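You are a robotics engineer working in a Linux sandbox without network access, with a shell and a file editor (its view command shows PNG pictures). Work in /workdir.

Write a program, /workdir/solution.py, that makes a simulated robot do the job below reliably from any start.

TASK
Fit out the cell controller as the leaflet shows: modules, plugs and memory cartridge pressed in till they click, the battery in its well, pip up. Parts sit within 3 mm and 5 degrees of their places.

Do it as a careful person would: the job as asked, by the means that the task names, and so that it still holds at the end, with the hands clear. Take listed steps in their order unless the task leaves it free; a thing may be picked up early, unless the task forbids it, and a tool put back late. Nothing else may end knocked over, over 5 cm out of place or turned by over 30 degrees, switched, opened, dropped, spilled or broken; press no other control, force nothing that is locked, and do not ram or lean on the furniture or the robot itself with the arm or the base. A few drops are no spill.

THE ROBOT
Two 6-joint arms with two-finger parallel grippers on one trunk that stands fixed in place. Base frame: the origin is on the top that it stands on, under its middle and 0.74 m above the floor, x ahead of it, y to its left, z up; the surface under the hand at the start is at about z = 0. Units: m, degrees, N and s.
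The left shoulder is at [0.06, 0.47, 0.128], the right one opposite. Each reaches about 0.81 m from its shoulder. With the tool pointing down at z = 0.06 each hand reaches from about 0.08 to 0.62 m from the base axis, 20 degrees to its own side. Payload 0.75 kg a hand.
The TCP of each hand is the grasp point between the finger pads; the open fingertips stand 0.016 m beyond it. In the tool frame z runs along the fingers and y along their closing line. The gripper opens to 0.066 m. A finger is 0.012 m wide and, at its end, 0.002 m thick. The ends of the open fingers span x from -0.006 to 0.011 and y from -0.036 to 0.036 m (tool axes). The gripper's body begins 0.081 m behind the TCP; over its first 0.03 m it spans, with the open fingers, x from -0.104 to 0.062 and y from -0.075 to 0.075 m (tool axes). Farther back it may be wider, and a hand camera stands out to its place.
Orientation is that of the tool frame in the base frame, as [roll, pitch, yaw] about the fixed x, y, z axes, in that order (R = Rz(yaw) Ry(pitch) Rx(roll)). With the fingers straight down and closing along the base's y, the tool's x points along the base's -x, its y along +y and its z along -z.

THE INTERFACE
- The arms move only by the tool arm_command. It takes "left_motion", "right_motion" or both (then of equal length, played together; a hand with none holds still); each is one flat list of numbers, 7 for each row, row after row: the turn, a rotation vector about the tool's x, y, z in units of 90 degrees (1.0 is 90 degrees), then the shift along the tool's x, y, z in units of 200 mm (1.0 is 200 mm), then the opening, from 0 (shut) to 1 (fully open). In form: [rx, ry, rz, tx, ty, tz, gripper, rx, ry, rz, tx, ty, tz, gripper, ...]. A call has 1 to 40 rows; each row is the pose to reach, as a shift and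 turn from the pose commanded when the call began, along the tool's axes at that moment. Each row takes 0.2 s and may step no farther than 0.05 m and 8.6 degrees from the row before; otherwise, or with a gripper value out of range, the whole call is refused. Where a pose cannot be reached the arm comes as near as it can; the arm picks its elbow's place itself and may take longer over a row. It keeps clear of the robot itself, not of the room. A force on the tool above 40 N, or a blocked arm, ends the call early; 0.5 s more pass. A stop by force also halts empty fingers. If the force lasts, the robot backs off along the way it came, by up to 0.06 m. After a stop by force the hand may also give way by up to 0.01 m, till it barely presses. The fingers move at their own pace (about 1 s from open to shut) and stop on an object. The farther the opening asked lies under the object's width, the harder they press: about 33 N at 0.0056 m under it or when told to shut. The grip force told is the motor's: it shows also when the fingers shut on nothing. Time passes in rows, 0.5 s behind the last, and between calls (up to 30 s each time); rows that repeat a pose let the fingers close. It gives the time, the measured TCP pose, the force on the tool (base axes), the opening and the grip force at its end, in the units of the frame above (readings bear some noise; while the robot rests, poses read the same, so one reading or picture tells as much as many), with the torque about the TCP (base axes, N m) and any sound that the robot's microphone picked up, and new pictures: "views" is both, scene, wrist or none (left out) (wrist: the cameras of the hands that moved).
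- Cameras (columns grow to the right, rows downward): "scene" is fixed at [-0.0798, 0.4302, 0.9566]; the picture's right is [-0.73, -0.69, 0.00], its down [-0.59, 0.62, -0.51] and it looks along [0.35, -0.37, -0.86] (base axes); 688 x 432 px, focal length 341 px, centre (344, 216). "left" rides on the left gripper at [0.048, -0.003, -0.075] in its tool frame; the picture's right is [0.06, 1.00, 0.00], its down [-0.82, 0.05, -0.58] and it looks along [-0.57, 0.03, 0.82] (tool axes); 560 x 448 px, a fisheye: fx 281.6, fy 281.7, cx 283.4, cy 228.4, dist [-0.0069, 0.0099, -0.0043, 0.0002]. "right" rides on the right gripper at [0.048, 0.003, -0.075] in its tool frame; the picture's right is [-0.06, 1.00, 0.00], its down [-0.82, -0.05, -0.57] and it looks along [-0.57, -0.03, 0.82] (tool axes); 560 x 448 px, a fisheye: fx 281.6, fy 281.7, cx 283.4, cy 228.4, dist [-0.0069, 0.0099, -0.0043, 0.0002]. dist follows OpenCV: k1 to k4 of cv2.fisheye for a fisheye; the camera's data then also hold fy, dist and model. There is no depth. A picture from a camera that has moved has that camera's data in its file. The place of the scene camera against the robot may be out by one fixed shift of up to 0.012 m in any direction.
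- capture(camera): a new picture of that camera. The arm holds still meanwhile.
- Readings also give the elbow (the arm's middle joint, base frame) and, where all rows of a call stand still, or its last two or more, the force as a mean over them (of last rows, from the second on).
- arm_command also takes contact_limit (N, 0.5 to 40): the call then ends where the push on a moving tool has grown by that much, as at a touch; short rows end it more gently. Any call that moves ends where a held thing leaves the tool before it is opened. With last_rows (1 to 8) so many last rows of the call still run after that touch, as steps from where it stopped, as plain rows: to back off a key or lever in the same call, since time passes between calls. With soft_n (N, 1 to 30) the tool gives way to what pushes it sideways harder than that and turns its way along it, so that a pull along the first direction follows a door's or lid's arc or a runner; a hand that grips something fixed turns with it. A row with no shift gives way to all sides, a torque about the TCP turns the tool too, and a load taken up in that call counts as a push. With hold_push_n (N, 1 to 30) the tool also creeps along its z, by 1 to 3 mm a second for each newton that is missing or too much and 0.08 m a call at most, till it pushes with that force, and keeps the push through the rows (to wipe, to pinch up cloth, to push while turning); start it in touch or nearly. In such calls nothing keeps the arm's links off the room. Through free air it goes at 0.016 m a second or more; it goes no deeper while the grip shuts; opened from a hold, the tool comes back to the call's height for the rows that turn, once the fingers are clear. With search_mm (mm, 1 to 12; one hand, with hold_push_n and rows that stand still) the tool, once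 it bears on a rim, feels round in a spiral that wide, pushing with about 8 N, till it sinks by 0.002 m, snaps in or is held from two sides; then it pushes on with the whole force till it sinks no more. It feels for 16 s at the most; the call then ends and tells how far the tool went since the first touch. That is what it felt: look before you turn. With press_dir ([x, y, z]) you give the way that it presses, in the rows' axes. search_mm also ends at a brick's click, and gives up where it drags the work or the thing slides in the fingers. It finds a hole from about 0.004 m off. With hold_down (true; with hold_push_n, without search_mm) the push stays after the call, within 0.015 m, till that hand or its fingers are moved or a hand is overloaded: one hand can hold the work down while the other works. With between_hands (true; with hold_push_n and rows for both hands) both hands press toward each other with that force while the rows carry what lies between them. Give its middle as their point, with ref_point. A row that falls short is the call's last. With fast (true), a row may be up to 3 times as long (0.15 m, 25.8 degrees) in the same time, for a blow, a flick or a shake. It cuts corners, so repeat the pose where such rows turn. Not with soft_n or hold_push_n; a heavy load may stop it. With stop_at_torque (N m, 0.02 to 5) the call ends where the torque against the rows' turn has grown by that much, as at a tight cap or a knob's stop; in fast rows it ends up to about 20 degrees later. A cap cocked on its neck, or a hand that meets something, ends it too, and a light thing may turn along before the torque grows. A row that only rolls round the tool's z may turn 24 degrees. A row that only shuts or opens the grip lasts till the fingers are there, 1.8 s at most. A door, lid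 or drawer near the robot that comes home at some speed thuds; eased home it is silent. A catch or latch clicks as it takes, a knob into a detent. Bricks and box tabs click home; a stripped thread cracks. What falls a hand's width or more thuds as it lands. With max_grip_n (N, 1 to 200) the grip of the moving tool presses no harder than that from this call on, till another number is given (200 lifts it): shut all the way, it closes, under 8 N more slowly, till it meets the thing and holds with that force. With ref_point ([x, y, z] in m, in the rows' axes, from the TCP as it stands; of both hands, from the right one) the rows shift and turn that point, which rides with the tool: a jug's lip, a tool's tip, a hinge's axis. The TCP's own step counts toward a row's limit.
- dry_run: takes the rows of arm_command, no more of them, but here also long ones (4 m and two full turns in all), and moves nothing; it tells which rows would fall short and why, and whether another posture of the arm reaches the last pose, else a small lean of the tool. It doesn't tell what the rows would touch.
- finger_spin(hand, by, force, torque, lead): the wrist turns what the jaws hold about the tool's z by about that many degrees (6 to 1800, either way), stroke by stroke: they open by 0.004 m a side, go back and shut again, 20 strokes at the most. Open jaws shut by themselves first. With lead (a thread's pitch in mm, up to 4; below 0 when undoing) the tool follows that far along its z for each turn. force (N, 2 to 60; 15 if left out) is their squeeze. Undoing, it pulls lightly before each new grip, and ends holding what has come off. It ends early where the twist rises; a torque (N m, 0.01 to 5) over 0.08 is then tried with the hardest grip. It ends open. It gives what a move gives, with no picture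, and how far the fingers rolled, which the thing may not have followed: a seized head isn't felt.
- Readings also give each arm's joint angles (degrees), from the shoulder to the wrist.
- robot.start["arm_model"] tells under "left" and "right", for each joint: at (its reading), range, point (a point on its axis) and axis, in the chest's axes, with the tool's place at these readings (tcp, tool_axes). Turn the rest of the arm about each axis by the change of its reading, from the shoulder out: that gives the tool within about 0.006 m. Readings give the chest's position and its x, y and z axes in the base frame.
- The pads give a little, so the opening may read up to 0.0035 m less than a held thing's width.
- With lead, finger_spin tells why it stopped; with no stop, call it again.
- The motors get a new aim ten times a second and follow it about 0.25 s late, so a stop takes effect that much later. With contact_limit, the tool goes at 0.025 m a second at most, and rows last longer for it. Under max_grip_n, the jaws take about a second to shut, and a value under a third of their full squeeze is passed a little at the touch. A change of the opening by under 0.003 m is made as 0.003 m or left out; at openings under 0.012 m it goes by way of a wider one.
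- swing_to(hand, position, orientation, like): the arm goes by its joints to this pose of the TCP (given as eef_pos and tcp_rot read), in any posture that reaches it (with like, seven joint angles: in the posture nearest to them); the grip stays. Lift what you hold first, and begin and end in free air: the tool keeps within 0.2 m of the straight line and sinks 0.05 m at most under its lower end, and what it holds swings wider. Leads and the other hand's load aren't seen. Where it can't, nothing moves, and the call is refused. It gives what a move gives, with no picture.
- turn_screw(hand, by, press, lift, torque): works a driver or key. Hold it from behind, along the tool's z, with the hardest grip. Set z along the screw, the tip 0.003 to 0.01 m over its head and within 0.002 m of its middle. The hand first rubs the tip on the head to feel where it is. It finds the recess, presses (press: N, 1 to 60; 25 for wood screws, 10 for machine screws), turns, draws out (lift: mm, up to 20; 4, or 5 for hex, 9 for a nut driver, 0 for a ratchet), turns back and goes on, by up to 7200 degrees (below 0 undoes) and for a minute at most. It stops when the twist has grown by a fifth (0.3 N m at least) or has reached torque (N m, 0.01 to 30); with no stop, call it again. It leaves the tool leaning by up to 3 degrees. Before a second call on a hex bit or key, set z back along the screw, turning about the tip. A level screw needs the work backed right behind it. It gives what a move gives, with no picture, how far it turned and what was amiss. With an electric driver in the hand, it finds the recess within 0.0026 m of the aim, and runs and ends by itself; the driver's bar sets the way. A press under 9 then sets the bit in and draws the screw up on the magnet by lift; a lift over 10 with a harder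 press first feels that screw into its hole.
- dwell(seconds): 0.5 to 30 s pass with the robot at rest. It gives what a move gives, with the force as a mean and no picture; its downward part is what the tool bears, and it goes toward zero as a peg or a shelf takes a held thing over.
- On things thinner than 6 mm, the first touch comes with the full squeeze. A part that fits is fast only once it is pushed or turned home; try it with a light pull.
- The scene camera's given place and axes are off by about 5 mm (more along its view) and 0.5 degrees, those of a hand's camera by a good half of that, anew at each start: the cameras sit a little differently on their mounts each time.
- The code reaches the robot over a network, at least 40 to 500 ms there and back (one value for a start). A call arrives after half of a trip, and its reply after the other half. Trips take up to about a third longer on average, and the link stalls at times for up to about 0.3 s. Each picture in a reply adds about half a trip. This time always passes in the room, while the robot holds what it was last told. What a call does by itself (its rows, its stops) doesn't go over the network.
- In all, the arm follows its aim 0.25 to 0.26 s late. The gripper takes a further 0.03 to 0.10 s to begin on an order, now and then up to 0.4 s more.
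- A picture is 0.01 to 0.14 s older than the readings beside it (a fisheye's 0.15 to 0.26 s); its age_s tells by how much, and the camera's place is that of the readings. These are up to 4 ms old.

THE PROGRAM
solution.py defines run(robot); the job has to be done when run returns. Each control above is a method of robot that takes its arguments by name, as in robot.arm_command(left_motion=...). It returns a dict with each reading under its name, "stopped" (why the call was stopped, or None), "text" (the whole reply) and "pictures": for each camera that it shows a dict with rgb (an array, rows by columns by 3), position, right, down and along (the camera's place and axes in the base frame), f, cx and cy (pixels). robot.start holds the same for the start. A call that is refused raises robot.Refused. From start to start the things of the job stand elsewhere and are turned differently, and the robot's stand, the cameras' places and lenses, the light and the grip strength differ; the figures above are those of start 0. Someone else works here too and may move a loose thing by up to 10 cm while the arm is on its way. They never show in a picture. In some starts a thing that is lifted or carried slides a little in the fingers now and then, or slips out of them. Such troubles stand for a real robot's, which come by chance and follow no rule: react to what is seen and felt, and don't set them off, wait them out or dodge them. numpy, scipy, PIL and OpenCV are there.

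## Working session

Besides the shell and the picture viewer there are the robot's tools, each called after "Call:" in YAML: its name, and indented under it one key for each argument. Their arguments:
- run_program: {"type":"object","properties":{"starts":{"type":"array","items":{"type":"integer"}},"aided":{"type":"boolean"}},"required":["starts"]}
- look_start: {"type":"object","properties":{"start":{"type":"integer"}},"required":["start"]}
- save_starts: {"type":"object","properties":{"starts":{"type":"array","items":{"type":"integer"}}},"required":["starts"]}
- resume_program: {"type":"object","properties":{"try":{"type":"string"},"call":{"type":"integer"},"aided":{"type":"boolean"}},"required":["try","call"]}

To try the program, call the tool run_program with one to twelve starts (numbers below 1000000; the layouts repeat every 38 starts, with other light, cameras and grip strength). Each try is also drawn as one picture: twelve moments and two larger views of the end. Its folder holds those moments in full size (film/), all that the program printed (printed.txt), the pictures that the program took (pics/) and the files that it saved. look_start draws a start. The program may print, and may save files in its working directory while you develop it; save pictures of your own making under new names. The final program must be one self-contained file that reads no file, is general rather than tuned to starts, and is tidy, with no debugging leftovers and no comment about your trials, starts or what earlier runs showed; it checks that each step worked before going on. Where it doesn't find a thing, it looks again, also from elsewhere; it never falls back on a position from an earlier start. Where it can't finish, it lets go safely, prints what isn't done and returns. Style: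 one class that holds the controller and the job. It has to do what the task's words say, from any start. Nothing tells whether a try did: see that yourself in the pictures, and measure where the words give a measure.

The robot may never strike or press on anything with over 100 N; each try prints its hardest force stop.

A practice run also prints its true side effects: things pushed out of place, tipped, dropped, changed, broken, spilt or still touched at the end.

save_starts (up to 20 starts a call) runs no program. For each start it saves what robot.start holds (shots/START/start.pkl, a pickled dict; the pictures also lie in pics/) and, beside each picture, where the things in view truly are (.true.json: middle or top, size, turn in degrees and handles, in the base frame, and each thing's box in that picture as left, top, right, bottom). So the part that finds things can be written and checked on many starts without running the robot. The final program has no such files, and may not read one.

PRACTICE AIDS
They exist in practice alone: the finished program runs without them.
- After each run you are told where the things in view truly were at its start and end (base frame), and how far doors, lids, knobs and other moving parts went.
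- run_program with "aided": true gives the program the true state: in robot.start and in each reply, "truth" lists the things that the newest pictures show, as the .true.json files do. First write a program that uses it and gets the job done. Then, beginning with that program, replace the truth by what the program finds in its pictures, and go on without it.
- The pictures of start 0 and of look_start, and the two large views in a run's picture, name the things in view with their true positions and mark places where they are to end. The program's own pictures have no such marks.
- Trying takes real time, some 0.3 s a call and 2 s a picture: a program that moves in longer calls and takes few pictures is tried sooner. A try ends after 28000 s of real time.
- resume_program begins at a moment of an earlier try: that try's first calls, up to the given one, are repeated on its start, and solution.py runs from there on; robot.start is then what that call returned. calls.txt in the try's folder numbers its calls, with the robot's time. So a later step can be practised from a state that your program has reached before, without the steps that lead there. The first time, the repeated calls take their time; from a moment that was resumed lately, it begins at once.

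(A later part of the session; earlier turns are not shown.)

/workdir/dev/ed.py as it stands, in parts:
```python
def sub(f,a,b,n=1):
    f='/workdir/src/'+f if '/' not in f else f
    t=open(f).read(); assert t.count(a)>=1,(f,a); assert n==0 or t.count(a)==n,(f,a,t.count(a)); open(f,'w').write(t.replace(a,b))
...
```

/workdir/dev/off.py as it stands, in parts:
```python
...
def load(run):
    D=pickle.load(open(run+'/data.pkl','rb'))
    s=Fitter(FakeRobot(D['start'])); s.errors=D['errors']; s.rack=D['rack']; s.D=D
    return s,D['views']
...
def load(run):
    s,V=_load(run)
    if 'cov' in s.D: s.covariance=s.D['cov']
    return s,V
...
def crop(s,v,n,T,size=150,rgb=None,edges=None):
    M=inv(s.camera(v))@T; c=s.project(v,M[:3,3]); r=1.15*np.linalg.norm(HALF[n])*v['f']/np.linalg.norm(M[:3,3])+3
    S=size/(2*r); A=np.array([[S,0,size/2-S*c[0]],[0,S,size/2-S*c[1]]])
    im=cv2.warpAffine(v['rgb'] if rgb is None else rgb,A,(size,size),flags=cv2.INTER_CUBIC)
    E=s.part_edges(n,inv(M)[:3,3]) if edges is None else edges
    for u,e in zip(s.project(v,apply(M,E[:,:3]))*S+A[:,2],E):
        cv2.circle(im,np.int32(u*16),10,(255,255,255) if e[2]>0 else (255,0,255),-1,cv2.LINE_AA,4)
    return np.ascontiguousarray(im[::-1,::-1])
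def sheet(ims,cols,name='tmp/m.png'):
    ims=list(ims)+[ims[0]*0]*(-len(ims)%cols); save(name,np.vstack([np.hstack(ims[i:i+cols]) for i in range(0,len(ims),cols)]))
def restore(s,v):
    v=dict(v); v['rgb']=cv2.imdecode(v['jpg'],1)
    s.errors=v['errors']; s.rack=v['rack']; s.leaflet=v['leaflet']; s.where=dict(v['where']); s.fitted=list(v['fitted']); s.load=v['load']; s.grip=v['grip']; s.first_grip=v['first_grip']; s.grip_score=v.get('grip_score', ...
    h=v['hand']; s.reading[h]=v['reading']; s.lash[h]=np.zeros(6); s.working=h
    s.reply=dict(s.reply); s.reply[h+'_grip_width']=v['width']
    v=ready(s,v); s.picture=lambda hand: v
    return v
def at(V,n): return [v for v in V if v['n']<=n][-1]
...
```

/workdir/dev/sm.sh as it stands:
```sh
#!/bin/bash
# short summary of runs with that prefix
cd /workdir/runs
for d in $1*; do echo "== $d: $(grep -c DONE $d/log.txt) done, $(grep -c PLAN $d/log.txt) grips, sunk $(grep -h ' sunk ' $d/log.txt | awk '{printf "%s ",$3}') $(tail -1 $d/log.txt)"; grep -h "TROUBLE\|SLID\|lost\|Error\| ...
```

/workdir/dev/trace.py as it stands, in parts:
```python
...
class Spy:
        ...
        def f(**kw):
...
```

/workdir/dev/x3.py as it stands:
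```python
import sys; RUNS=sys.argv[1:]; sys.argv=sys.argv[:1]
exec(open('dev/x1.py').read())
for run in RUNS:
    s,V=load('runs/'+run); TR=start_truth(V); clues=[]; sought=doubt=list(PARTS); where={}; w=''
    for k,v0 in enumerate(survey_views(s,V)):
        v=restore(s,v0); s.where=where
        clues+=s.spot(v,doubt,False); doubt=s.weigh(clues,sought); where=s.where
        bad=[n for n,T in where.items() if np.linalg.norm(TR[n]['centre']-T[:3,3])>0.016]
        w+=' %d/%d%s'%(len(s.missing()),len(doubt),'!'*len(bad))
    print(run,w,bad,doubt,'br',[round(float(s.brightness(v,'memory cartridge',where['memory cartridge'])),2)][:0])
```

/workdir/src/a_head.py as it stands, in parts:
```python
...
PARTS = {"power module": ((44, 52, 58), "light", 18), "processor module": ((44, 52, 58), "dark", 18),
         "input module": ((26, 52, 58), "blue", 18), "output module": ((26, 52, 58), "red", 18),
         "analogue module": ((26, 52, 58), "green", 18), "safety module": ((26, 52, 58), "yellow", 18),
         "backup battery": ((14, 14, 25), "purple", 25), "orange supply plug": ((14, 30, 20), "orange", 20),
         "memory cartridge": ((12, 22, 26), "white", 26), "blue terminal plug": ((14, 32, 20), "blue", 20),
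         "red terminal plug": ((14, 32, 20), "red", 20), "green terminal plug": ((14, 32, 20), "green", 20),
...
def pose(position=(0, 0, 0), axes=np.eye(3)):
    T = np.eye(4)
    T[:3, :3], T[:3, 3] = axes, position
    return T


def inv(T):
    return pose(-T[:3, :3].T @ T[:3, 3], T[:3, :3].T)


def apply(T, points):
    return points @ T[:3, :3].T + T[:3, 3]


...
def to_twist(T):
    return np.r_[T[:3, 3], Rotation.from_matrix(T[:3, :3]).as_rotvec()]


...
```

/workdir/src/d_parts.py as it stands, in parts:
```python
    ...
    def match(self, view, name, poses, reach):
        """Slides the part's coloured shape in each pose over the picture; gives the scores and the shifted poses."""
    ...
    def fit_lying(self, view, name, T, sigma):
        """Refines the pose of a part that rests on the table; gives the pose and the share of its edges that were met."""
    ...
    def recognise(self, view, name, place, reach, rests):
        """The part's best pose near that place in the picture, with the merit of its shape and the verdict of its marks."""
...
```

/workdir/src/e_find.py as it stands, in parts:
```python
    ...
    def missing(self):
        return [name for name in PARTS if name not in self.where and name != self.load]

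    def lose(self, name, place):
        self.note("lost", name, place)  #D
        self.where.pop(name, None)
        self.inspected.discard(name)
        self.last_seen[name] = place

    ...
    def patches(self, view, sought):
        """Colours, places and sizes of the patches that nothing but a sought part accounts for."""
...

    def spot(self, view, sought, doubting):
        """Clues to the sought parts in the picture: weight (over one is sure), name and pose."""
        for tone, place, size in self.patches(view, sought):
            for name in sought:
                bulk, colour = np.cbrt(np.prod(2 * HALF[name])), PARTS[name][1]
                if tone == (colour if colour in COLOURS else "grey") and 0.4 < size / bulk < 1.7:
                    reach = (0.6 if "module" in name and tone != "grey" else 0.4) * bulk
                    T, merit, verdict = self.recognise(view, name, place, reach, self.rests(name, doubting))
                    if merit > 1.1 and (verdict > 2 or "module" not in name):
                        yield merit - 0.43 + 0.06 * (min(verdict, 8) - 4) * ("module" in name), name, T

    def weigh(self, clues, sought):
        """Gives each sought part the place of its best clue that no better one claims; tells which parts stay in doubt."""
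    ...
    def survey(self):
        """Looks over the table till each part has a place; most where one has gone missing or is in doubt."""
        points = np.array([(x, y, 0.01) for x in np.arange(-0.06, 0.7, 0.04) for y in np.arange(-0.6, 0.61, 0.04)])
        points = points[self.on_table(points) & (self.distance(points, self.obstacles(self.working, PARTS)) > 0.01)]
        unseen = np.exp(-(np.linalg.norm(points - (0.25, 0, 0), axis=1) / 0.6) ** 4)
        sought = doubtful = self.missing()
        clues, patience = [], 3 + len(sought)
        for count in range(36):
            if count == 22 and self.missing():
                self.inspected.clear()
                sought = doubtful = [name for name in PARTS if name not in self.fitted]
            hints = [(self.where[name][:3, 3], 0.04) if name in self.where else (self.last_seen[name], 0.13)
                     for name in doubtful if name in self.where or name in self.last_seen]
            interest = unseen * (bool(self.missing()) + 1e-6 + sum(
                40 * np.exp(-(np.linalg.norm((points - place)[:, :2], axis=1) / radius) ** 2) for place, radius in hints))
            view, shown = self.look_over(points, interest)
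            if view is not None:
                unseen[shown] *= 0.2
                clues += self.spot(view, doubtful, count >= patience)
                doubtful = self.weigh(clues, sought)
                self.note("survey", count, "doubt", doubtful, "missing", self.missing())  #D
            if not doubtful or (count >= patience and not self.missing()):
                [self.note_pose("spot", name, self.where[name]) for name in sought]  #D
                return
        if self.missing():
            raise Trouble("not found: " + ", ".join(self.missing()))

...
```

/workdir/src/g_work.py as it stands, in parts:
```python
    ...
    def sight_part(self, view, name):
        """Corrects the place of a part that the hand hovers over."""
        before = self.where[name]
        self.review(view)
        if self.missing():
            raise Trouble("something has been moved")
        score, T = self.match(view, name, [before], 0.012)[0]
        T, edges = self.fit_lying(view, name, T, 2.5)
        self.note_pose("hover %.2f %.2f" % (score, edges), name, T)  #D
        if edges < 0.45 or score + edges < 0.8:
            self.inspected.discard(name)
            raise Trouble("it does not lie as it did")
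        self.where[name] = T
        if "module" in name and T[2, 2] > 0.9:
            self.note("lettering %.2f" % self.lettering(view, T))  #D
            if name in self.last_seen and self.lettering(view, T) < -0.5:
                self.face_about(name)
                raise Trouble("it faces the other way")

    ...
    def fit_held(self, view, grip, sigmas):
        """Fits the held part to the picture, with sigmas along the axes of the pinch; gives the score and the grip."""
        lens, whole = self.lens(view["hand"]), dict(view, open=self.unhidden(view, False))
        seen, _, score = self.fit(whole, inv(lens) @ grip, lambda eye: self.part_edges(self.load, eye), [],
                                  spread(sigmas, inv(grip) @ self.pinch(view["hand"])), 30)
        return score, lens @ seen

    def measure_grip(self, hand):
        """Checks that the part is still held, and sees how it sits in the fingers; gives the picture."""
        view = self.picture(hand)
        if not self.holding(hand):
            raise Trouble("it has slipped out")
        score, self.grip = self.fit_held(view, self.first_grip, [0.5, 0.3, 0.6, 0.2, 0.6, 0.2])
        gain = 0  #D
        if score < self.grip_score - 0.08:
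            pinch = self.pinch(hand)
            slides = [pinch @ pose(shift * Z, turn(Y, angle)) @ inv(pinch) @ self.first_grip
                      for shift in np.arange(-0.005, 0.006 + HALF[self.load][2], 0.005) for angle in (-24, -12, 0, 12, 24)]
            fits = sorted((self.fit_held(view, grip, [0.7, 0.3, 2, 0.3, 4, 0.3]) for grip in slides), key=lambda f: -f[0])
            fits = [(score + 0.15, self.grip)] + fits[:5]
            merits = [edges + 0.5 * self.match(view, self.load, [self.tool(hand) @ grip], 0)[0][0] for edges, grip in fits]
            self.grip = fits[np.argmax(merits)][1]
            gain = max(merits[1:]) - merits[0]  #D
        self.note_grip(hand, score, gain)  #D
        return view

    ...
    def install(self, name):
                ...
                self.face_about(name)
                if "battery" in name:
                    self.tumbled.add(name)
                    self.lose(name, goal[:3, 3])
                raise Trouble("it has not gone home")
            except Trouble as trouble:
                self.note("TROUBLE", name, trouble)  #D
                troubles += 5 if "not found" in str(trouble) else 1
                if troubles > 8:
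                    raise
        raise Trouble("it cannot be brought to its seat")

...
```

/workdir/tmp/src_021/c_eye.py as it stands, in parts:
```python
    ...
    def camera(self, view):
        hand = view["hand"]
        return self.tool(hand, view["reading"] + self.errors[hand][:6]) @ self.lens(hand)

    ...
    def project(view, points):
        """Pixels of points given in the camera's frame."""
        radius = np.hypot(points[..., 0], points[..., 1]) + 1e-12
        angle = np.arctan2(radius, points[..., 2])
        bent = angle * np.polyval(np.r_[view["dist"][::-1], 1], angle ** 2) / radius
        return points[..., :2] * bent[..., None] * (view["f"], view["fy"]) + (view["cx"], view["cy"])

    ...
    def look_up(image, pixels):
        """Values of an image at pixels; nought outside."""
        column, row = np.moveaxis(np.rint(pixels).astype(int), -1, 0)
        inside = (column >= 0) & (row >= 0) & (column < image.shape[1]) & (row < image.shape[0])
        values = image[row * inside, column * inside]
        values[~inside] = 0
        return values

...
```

```bash
cd /workdir; dev/sm.sh 024
```

```text
== 024_start76: 13 done, 36 grips, sunk 3.0 1.9 3.2 2.8 2.9 2.1 3.7 2.4 -0.1 0.5 0.9 0.3 1.9  679 END t=1413 cpu=162
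190 grip 0.18 0.59 SLID [ 4.2  0.3 10.8] err [2.5 1.3 1. ] tilt 2/1
313 TROUBLE backup battery it does not lie as it did
324 TROUBLE backup battery it does not lie as it did
330 TROUBLE backup battery it does not lie as it did
338 TROUBLE backup battery it does not lie as it did
346 TROUBLE backup battery it does not lie as it did
352 TROUBLE backup battery it does not lie as it did
== 024_start78: 13 done, 30 grips, sunk 3.3 2.5 2.9 2.6 3.7 2.5 0.7 2.2 2.5 2.6 2.3 2.6  628 END t=1373 cpu=107
79 grip 0.34 0.14 SLID [ 0.5 -0.   8.6] err [ 3.3 -0.5  4.1] tilt 13/2
163 grip 0.51 0.16 SLID [ 2.8  0.2 23.6] err [ 5.1  2.9 -1.8] tilt 0/0
163 TROUBLE input module it has slid in the fingers
166 grip 0.43 0.24 SLID [ 2.8  0.2 23.7] err [4.4 2.9 0.5] tilt 0/0
247 grip 0.36 0.07 SLID [ 5.5  0.3 12.1] err [ 6.5 -4.9 -1.1] tilt 20/8
424 grip 0.64 0.01 SLID [ 3.4  0.1 18.8] err [ 8.  -1.3  0.2] tilt 12/0
== 024_start79: 1 done, 3 grips, sunk 2.8  251 END t=614 cpu=87
58 grip 0.43 0.02 SLID [0.7 0.3 8.3] err [3.1 2.7 2.8] tilt 13/1
95    !! arm_command stopped in row 5 (right hand): the held thing left the tool; the commanded pose is now the measured one
95 TROUBLE processor module stopped in row 5 (right hand): the held thing left the tool; the commanded pose is now the measured on
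96 lost processor module [ 0.144 -0.092  0.137]
122 lost processor module [ 0.157 -0.083  0.022]
122 TROUBLE processor module it cannot be made out
148 lost processor module [ 0.138 -0.095  0.029]
148 TROUBLE processor module it cannot be made out
172 lost processor module [ 0.152 -0.094  0.022]
172 TROUBLE processor module it cannot be made out
249 TROUBLE processor module not found: processor module
== 024_start80: 13 done, 33 grips, sunk 2.3 2.3 2.0 2.1 3.2 2.9 2.9 2.7 3.2 2.5 1.2 2.4  608 END t=1464 cpu=96
351 grip 0.51 0.12 SLID [ 2.5  0.3 14.1] err [ 2.4 -3.4  1. ] tilt 7/1
== 024_start82: 13 done, 33 grips, sunk 2.8 3.4 2.6 1.8 2.6 1.5 2.8 3.0 3.6 2.4 3.8 2.2  604 END t=1270 cpu=91
479 lost red terminal plug [ 0.213 -0.232  0.007]
479 TROUBLE red terminal plug something has been moved
529 grip 0.62 0.02 SLID [ 3.5 -0.1 15.2] err [-0.5 -1.4 -1.7] tilt 15/1
== 024_start83: 13 done, 30 grips, sunk 2.2 3.1 2.7 3.1 2.3 2.7 2.8 2.4 2.1 3.2 2.7 2.3  585 END t=1199 cpu=86
64 TROUBLE power module it does not lie as it did
69 lost power module [0.42  0.117 0.022]
== 024_start85: 13 done, 29 grips, sunk 3.2 2.8 2.3 1.9 2.5 2.9 2.1 2.4 1.4 1.7 2.1 2.1  583 END t=1408 cpu=82
== 024_start86: 13 done, 32 grips, sunk 1.9 1.8 1.8 3.3 1.9 3.2 3.1 1.5 2.2 1.6 2.5 3.2  632 END t=1402 cpu=85
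60 grip 0.32 0.58 SLID [-15.3   0.1  30.7] err [-0.3  4.1 -0.9] tilt 91/90
60 TROUBLE power module it has slid in the fingers
63 grip 0.32 0.60 SLID [-15.3   0.1  30.7] err [ 0.3  3.6 -0.1] tilt 91/90
159 grip 0.40 0.27 SLID [ 1.7  0.3 21.8] err [3.8 3.8 0.1] tilt 1/1
159 TROUBLE input module it has slid in the fingers
162 grip 0.43 0.20 SLID [ 1.8  0.3 21.8] err [ 3.7  2.6 -0.1] tilt 2/2
240 lost analogue module [ 0.221 -0.395  0.013]
240 TROUBLE analogue module something has been moved
268 grip 0.61 0.01 SLID [-1.  -0.1 16.3] err [4.2 1.7 1. ] tilt 23/0
268 TROUBLE analogue module it has slid in the fingers
311 grip 0.33 0.10 SLID [ 1.3 -0.  15.3] err [ 4.1  4.4 -2.9] tilt 90/85
419 grip 0.55 0.02 SLID [ 2.3 -0.  16.2] err [ 4.   3.6 -1. ] tilt 12/0
== 024_start87: 13 done, 34 grips, sunk 2.3 3.2 3.4 3.1 2.6 3.0 2.6 2.3 1.9 3.3 1.6 2.0  618 END t=1486 cpu=110
175 lost output module [ 0.412 -0.253  0.013]
175 TROUBLE output module something has been moved
346 TROUBLE orange supply plug it does not lie as it did
== 024_start88: 13 done, 32 grips, sunk 1.9 3.0 2.5 1.9 2.7 3.4 2.0 0.7 1.6 2.2 2.0 2.5  590 END t=1322 cpu=89
== 024_start89: 13 done, 32 grips, sunk 2.4 2.5 4.2 2.2 1.8 1.8 2.8 2.6 3.1 2.2 3.0 2.2  615 END t=1457 cpu=92
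== 024_start90: 0 done, 9 grips, sunk  207 END t=441 cpu=52
111 TROUBLE power module the grip has missed
125 TROUBLE power module the grip has missed
135 TROUBLE power module the grip has missed
149 TROUBLE power module the grip has missed
159 TROUBLE power module the grip has missed
175 TROUBLE power module the grip has missed
185 TROUBLE power module the grip has missed
195 TROUBLE power module the grip has missed
205 TROUBLE power module the grip has missed
```

```bash
cd /workdir && grep -v "rack \|leaflet" runs/024_start90/log.txt | awk '$1>=80 && $1<=126' | cut -c1-150 | tail -34; echo; awk '$1>=306 && $1<=332' runs/024_start76/log.txt | cut -c1-130; echo; awk '$1>=88 && $1<=97' runs/024_start79/log.txt | cut -c1-130
```

```text
92 survey 23 doubt ['power module'] missing ['power module']
94 survey 24 doubt ['power module'] missing ['power module']
96 survey 25 doubt ['power module'] missing ['power module']
98 survey 26 doubt ['power module'] missing ['power module']
101 survey 27 doubt ['power module'] missing []
101 spot power module err [ 6.5 98.1  7. ] tilt 180/90 
101 spot processor module err [ 11.9 -96.5  -0. ] tilt 90/90 
101 spot input module err [ 7.9 -7.8  0. ] tilt 90/90 
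101 spot output module err [-1.1 -6.1  0. ] tilt 90/90 
101 spot analogue module err [ 3.6 -4.9 -0. ] tilt 90/90 
101 spot safety module err [-2.8 -2.   0. ] tilt 90/90 
101 spot backup battery err [ 6.8 -0.7 -0.5] tilt 0/0 
101 spot orange supply plug err [ 9.8 -6.4  0. ] tilt 90/90 
101 spot memory cartridge err [ 9.2 -3.   0. ] tilt 90/90 
101 spot blue terminal plug err [-2.7 -6.5  0. ] tilt 90/90 
101 spot red terminal plug err [ 3.4 -4.7  0. ] tilt 90/90 
101 spot green terminal plug err [-0.3 -3.4  0. ] tilt 90/90 
101 spot yellow terminal plug err [ 1.4 -0.2  0. ] tilt 90/90 
103 inspect 1.21 4.0 power module err [ 8.7 93.   7. ] tilt 180/90 
105 PLAN power module left tilt 35 [0.33  0.353] [0.165 0.186 0.026] 0 False
106 hover 0.77 0.52 power module err [ 1.3 87.1  7. ] tilt 180/90 
107 hover 0.76 0.47 power module err [ 0.5 86.5  7. ] tilt 180/90 
108 down [ 0.94  0.79  1.62 -0.1  -0.12  0.14]
109 shut 0.0513 0.044
111 TROUBLE power module the grip has missed
113 inspect 1.36 -0.0 power module err [-0.1 87.5  7. ] tilt 180/90 
115 inspect 1.30 0.0 power module err [-0.1 93.7  7. ] tilt 180/90 
117 inspect 1.30 4.0 power module err [ 1.1 94.   7. ] tilt 180/90 
119 PLAN power module left tilt 35 [0.322 0.354] [0.175 0.135 0.026] 0 False
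120 hover 0.76 0.49 power module err [-0.  87.2  7. ] tilt 180/90 
121 hover 0.77 0.49 power module err [-0.1 86.7  7. ] tilt 180/90 
122 down [ 0.8  -0.11 -0.45 -0.14 -0.22  0.31]
123 shut 0.0513 0.044
125 TROUBLE power module the grip has missed

306 seat 0.62 [ 0.07  0.48 -0.12 -0.36 -0.1   0.06]
306 sits 0.76 [-0.076 -0.204 -0.457] match 0.24
306 DONE safety module err [1.2 2.1 0.2] tilt 0/0 t=646
309 inspect 1.55 2.0 backup battery err [-0.2  1.9 -0.5] tilt 0/0 
312 PLAN backup battery left tilt 20 [0.47  0.348] [0.186 0.068 0.013] 1 False
313 hover 0.43 0.44 backup battery err [ 2.2  2.6 -0.5] tilt 0/0 
313 TROUBLE backup battery it does not lie as it did
315 inspect 1.07 2.0 backup battery err [ 1.5  1.  -0.5] tilt 0/0 
317 inspect 1.57 2.0 backup battery err [ 0.   2.  -0.5] tilt 0/0 
323 PLAN backup battery left tilt 20 [0.47  0.348] [0.191 0.094 0.013] 1 False
324 hover 0.50 0.39 backup battery err [ 2.3  2.5 -0.5] tilt 0/0 
324 TROUBLE backup battery it does not lie as it did
326 inspect 1.45 2.0 backup battery err [ 1.   1.6 -0.5] tilt 0/0 
329 PLAN backup battery left tilt 20 [0.471 0.348] [0.196 0.078 0.013] 1 False
330 hover 0.51 0.36 backup battery err [ 0.9  3.  -0.5] tilt 0/0 
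330 TROUBLE backup battery it does not lie as it did
332 inspect 0.00 0.0 backup battery  

88 inspect 1.46 12.3 processor module err [-0.5 -2.2 -0. ] tilt 90/90 
90 PLAN processor module right tilt -20 [ 0.092 -0.088] [ 0.097 -0.126  0.022] 0 False
91 hover 0.85 0.90 processor module err [ 0.3 -0.9 -0. ] tilt 90/90 
92 down [-0.32 -0.38 -0.28 -0.04  0.06  0.15]
93 shut 0.0512 0.052
93 closed 0.93 [-0.821 -0.061  0.7  ]
94 grip 0.92 0.00 [ 1.4 -0.1  8.4] err [-1.2 -0.4 -2.4] tilt 90/90
95    !! arm_command stopped in row 5 (right hand): the held thing left the tool; the commanded pose is now the measured one
95 TROUBLE processor module stopped in row 5 (right hand): the held thing left the tool; the commanded pose is now the measured on
96 lost processor module [ 0.144 -0.092  0.137]
```

```bash
cd /workdir && cat > dev/y3.py <<'EOF'
exec(open('dev/off.py').read())
ims=[]
s,V=load('runs/024_start90'); clues=[]
for v0 in V:
    if v0['tag']=='look_from' and 40<v0['n']<102:
        v=restore(s,v0); t=v0['truth']
        if 'power module' not in t: continue
        P=np.array([0.321,0.26,0.022]); loc=apply(inv(s.camera(v)),P)
        if not s.look_up(v['open'],s.project(v,loc[None]))[0] or np.linalg.norm(loc)>0.4: continue
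        s.where={}
        r={n:s.recognise(v,n,P+[.006,-.004,0],0.02,('side',)) for n in ('power module','processor module')}
        print(v0['n'],{n:(round(float(x[1]),2),round(float(x[2]),1)) for n,x in r.items()})
        if len(ims)<6: ims.append(crop(s,v,'power module',pose(P+[.006,-.004,0]),200,edges=np.zeros((0,12))))
s,V=load('runs/024_start76')
for n in (313,324,330):
    v=restore(s,at(V,n)); T=s.where['backup battery']; T2,e=s.fit_lying(v,'backup battery',s.match(v,'backup battery',[T],.012)[0][1],2.5)
    ims+=[crop(s,v,'backup battery',T2,200,edges=np.zeros((0,12))),crop(s,v,'backup battery',T2,200)]
s,V=load('runs/024_start79')
for n in (94,105,108,112,116,120):
    v=restore(s,at(V,n)); ims.append(crop(s,v,'processor module',pose((0.155,-0.092,0.03)),200,edges=np.zeros((0,12))))
sheet(ims,6)
EOF
export OMP_NUM_THREADS=1 OPENBLAS_NUM_THREADS=1; python3 dev/y3.py
```

```text
46 {'power module': (1.48, 0.0), 'processor module': (1.32, 6.9)}
51 {'power module': (1.43, 0.0), 'processor module': (1.34, -0.0)}
53 {'power module': (1.74, 7.9), 'processor module': (1.42, 0.1)}
73 {'power module': (1.48, -0.0), 'processor module': (1.48, 0.0)}
75 {'power module': (1.5, 7.4), 'processor module': (1.22, 0.4)}
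81 {'power module': (1.48, 9.5), 'processor module': (1.4, 0.0)}
85 {'power module': (1.47, 9.3), 'processor module': (1.32, -0.0)}
101 {'power module': (1.44, 7.0), 'processor module': (1.35, 0.5)}
```

View /workdir/tmp/m.png

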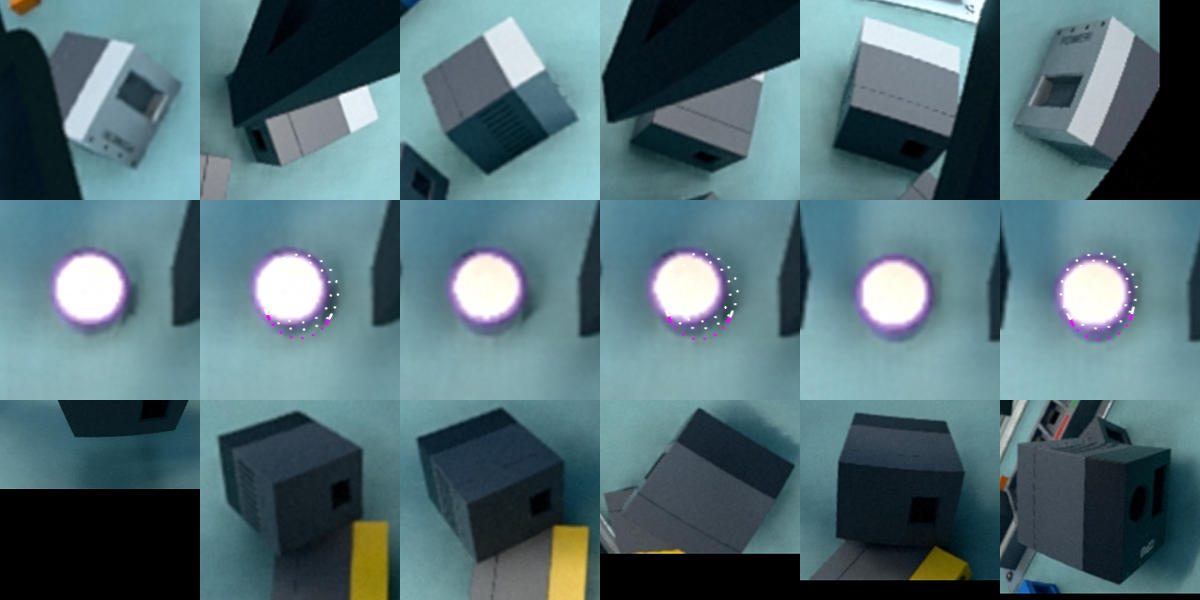

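```bash
cd /workdir && cat > tmp/e.py <<'EOF'
exec(open('/workdir/dev/ed.py').read())
sub('e_find.py','''    def spot(self, view, sought, doubting):
        """Clues to the sought parts in the picture: weight (over one is sure), name and pose."""
        for tone, place, size in self.patches(view, sought):
            for name in sought:
''','''    def spot(self, view, sought, names, doubting):
        """Clues to the named ones of the sought parts in the picture: weight (over one is sure), name and pose."""
        for tone, place, size in self.patches(view, sought):
            for name in names:
''')
sub('e_find.py','self.spot(view, doubtful, count >= patience)','self.spot(view, sought, doubtful, count >= patience)')
sub('/workdir/dev/x3.py','s.spot(v,doubt,False)','s.spot(v,sought,doubt,False)')
sub('g_work.py','if edges < 0.45 or score + edges < 0.8:','if edges < (0.3 if "battery" in name else 0.45) or score + edges < 0.75:')
sub('g_work.py','''            fits = sorted((self.fit_held(view, grip, [0.7, 0.3, 2, 0.3, 4, 0.3]) for grip in slides), key=lambda f: -f[0])
            fits = [(score + 0.15, self.grip)] + fits[:5]
''','''            fits = [self.fit_held(view, grip, [0.7, 0.3, 2, 0.3, 4, 0.3]) for grip in slides]
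            fits = [(edges - 0.35 * np.linalg.norm(to_twist(inv(self.first_grip) @ grip)[3:]), grip) for edges, grip in fits]
            fits = [(score + 0.15, self.grip)] + sorted(fits, key=lambda f: -f[0])[:5]
''')
sub('g_work.py','''                if troubles > 8:
                    raise
''','''                if troubles > 9:
                    raise
                if troubles % 3 == 0:
                    for other in set(self.where) - set(self.fitted):
                        self.lose(other, self.where[other][:3, 3])
''')
EOF
python3 tmp/e.py; dev/build.sh; export OMP_NUM_THREADS=1 OPENBLAS_NUM_THREADS=1; cat > dev/y4.py <<'EOF'
import sys; RUNS=sys.argv[1:]
exec(open('dev/off.py').read())
for run in RUNS:
    s,V=load('runs/'+run); clues=[]; sought=doubt=list(PARTS); where={}; w=''
    L=open('runs/'+run+'/log.txt').read().split('\n'); ns=[]
    for l in L:
        if ' spot ' in l: break
        if ' survey ' in l: ns.append(int(l.split()[0]))
    TR=at(V,ns[-1])['truth']; t0=time.time()
    for k,n in enumerate(ns[:16]):
        v=restore(s,at(V,n)); s.where=where
        clues+=s.spot(v,sought,doubt,False); doubt=s.weigh(clues,sought); where=s.where
        bad=[n for n,T in where.items() if n in TR and np.linalg.norm(TR[n]['centre']-T[:3,3])>0.02]
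        w+=' %d/%d%s'%(len(s.missing()),len(doubt),'!'*len(bad))
    print(run,w,bad,doubt,'%.0fs'%(time.time()-t0))
EOF
python3 dev/y4.py $(cd runs; ls -d 024* | head -6) & python3 dev/y4.py $(cd runs; ls -d 024* | tail -6); wait
```

```text
1698 solution.py
024_start76  10/11! 6/6 5/5 2/3 1/1 0/0 [] [] 4s
024_start78  9/9 6/6 3/3 2/3! 0/1! 0/1! 0/1! 0/1! 0/1! 0/1! 0/1! 0/1! 0/1! 0/0 [] [] 7s
024_start79  8/9! 5/6! 3/3 0/0 [] [] 4s
024_start80  8/9 7/7 7/7 4/4 3/3 1/1 0/0 [] [] 5s
024_start82  10/10 6/6 6/6 0/0 [] [] 3s
024_start83  7/7 6/6 4/4 2/2 2/2 1/1 1/1 0/0 [] [] 4s
024_start85  6/6 4/4 3/3 3/3 1/1 1/1 0/0 [] [] 5s
024_start86  8/8 6/6 3/3 3/3 0/0 [] [] 4s
024_start87  6/6 4/4 3/3 0/0 [] [] 3s
024_start88  10/11! 7/8! 4/6! 4/5! 1/1 0/0 [] [] 5s
024_start89  6/6 6/6 6/6 3/3 3/3 3/3 2/2 2/2 0/1 0/0 [] [] 6s
024_start90  12/12 9/9 5/6! 4/4! 1/1! 1/1 1/1 1/1 0/0 0/0 0/0 0/0 0/0 0/0 0/0 0/0 [] [] 6s
```

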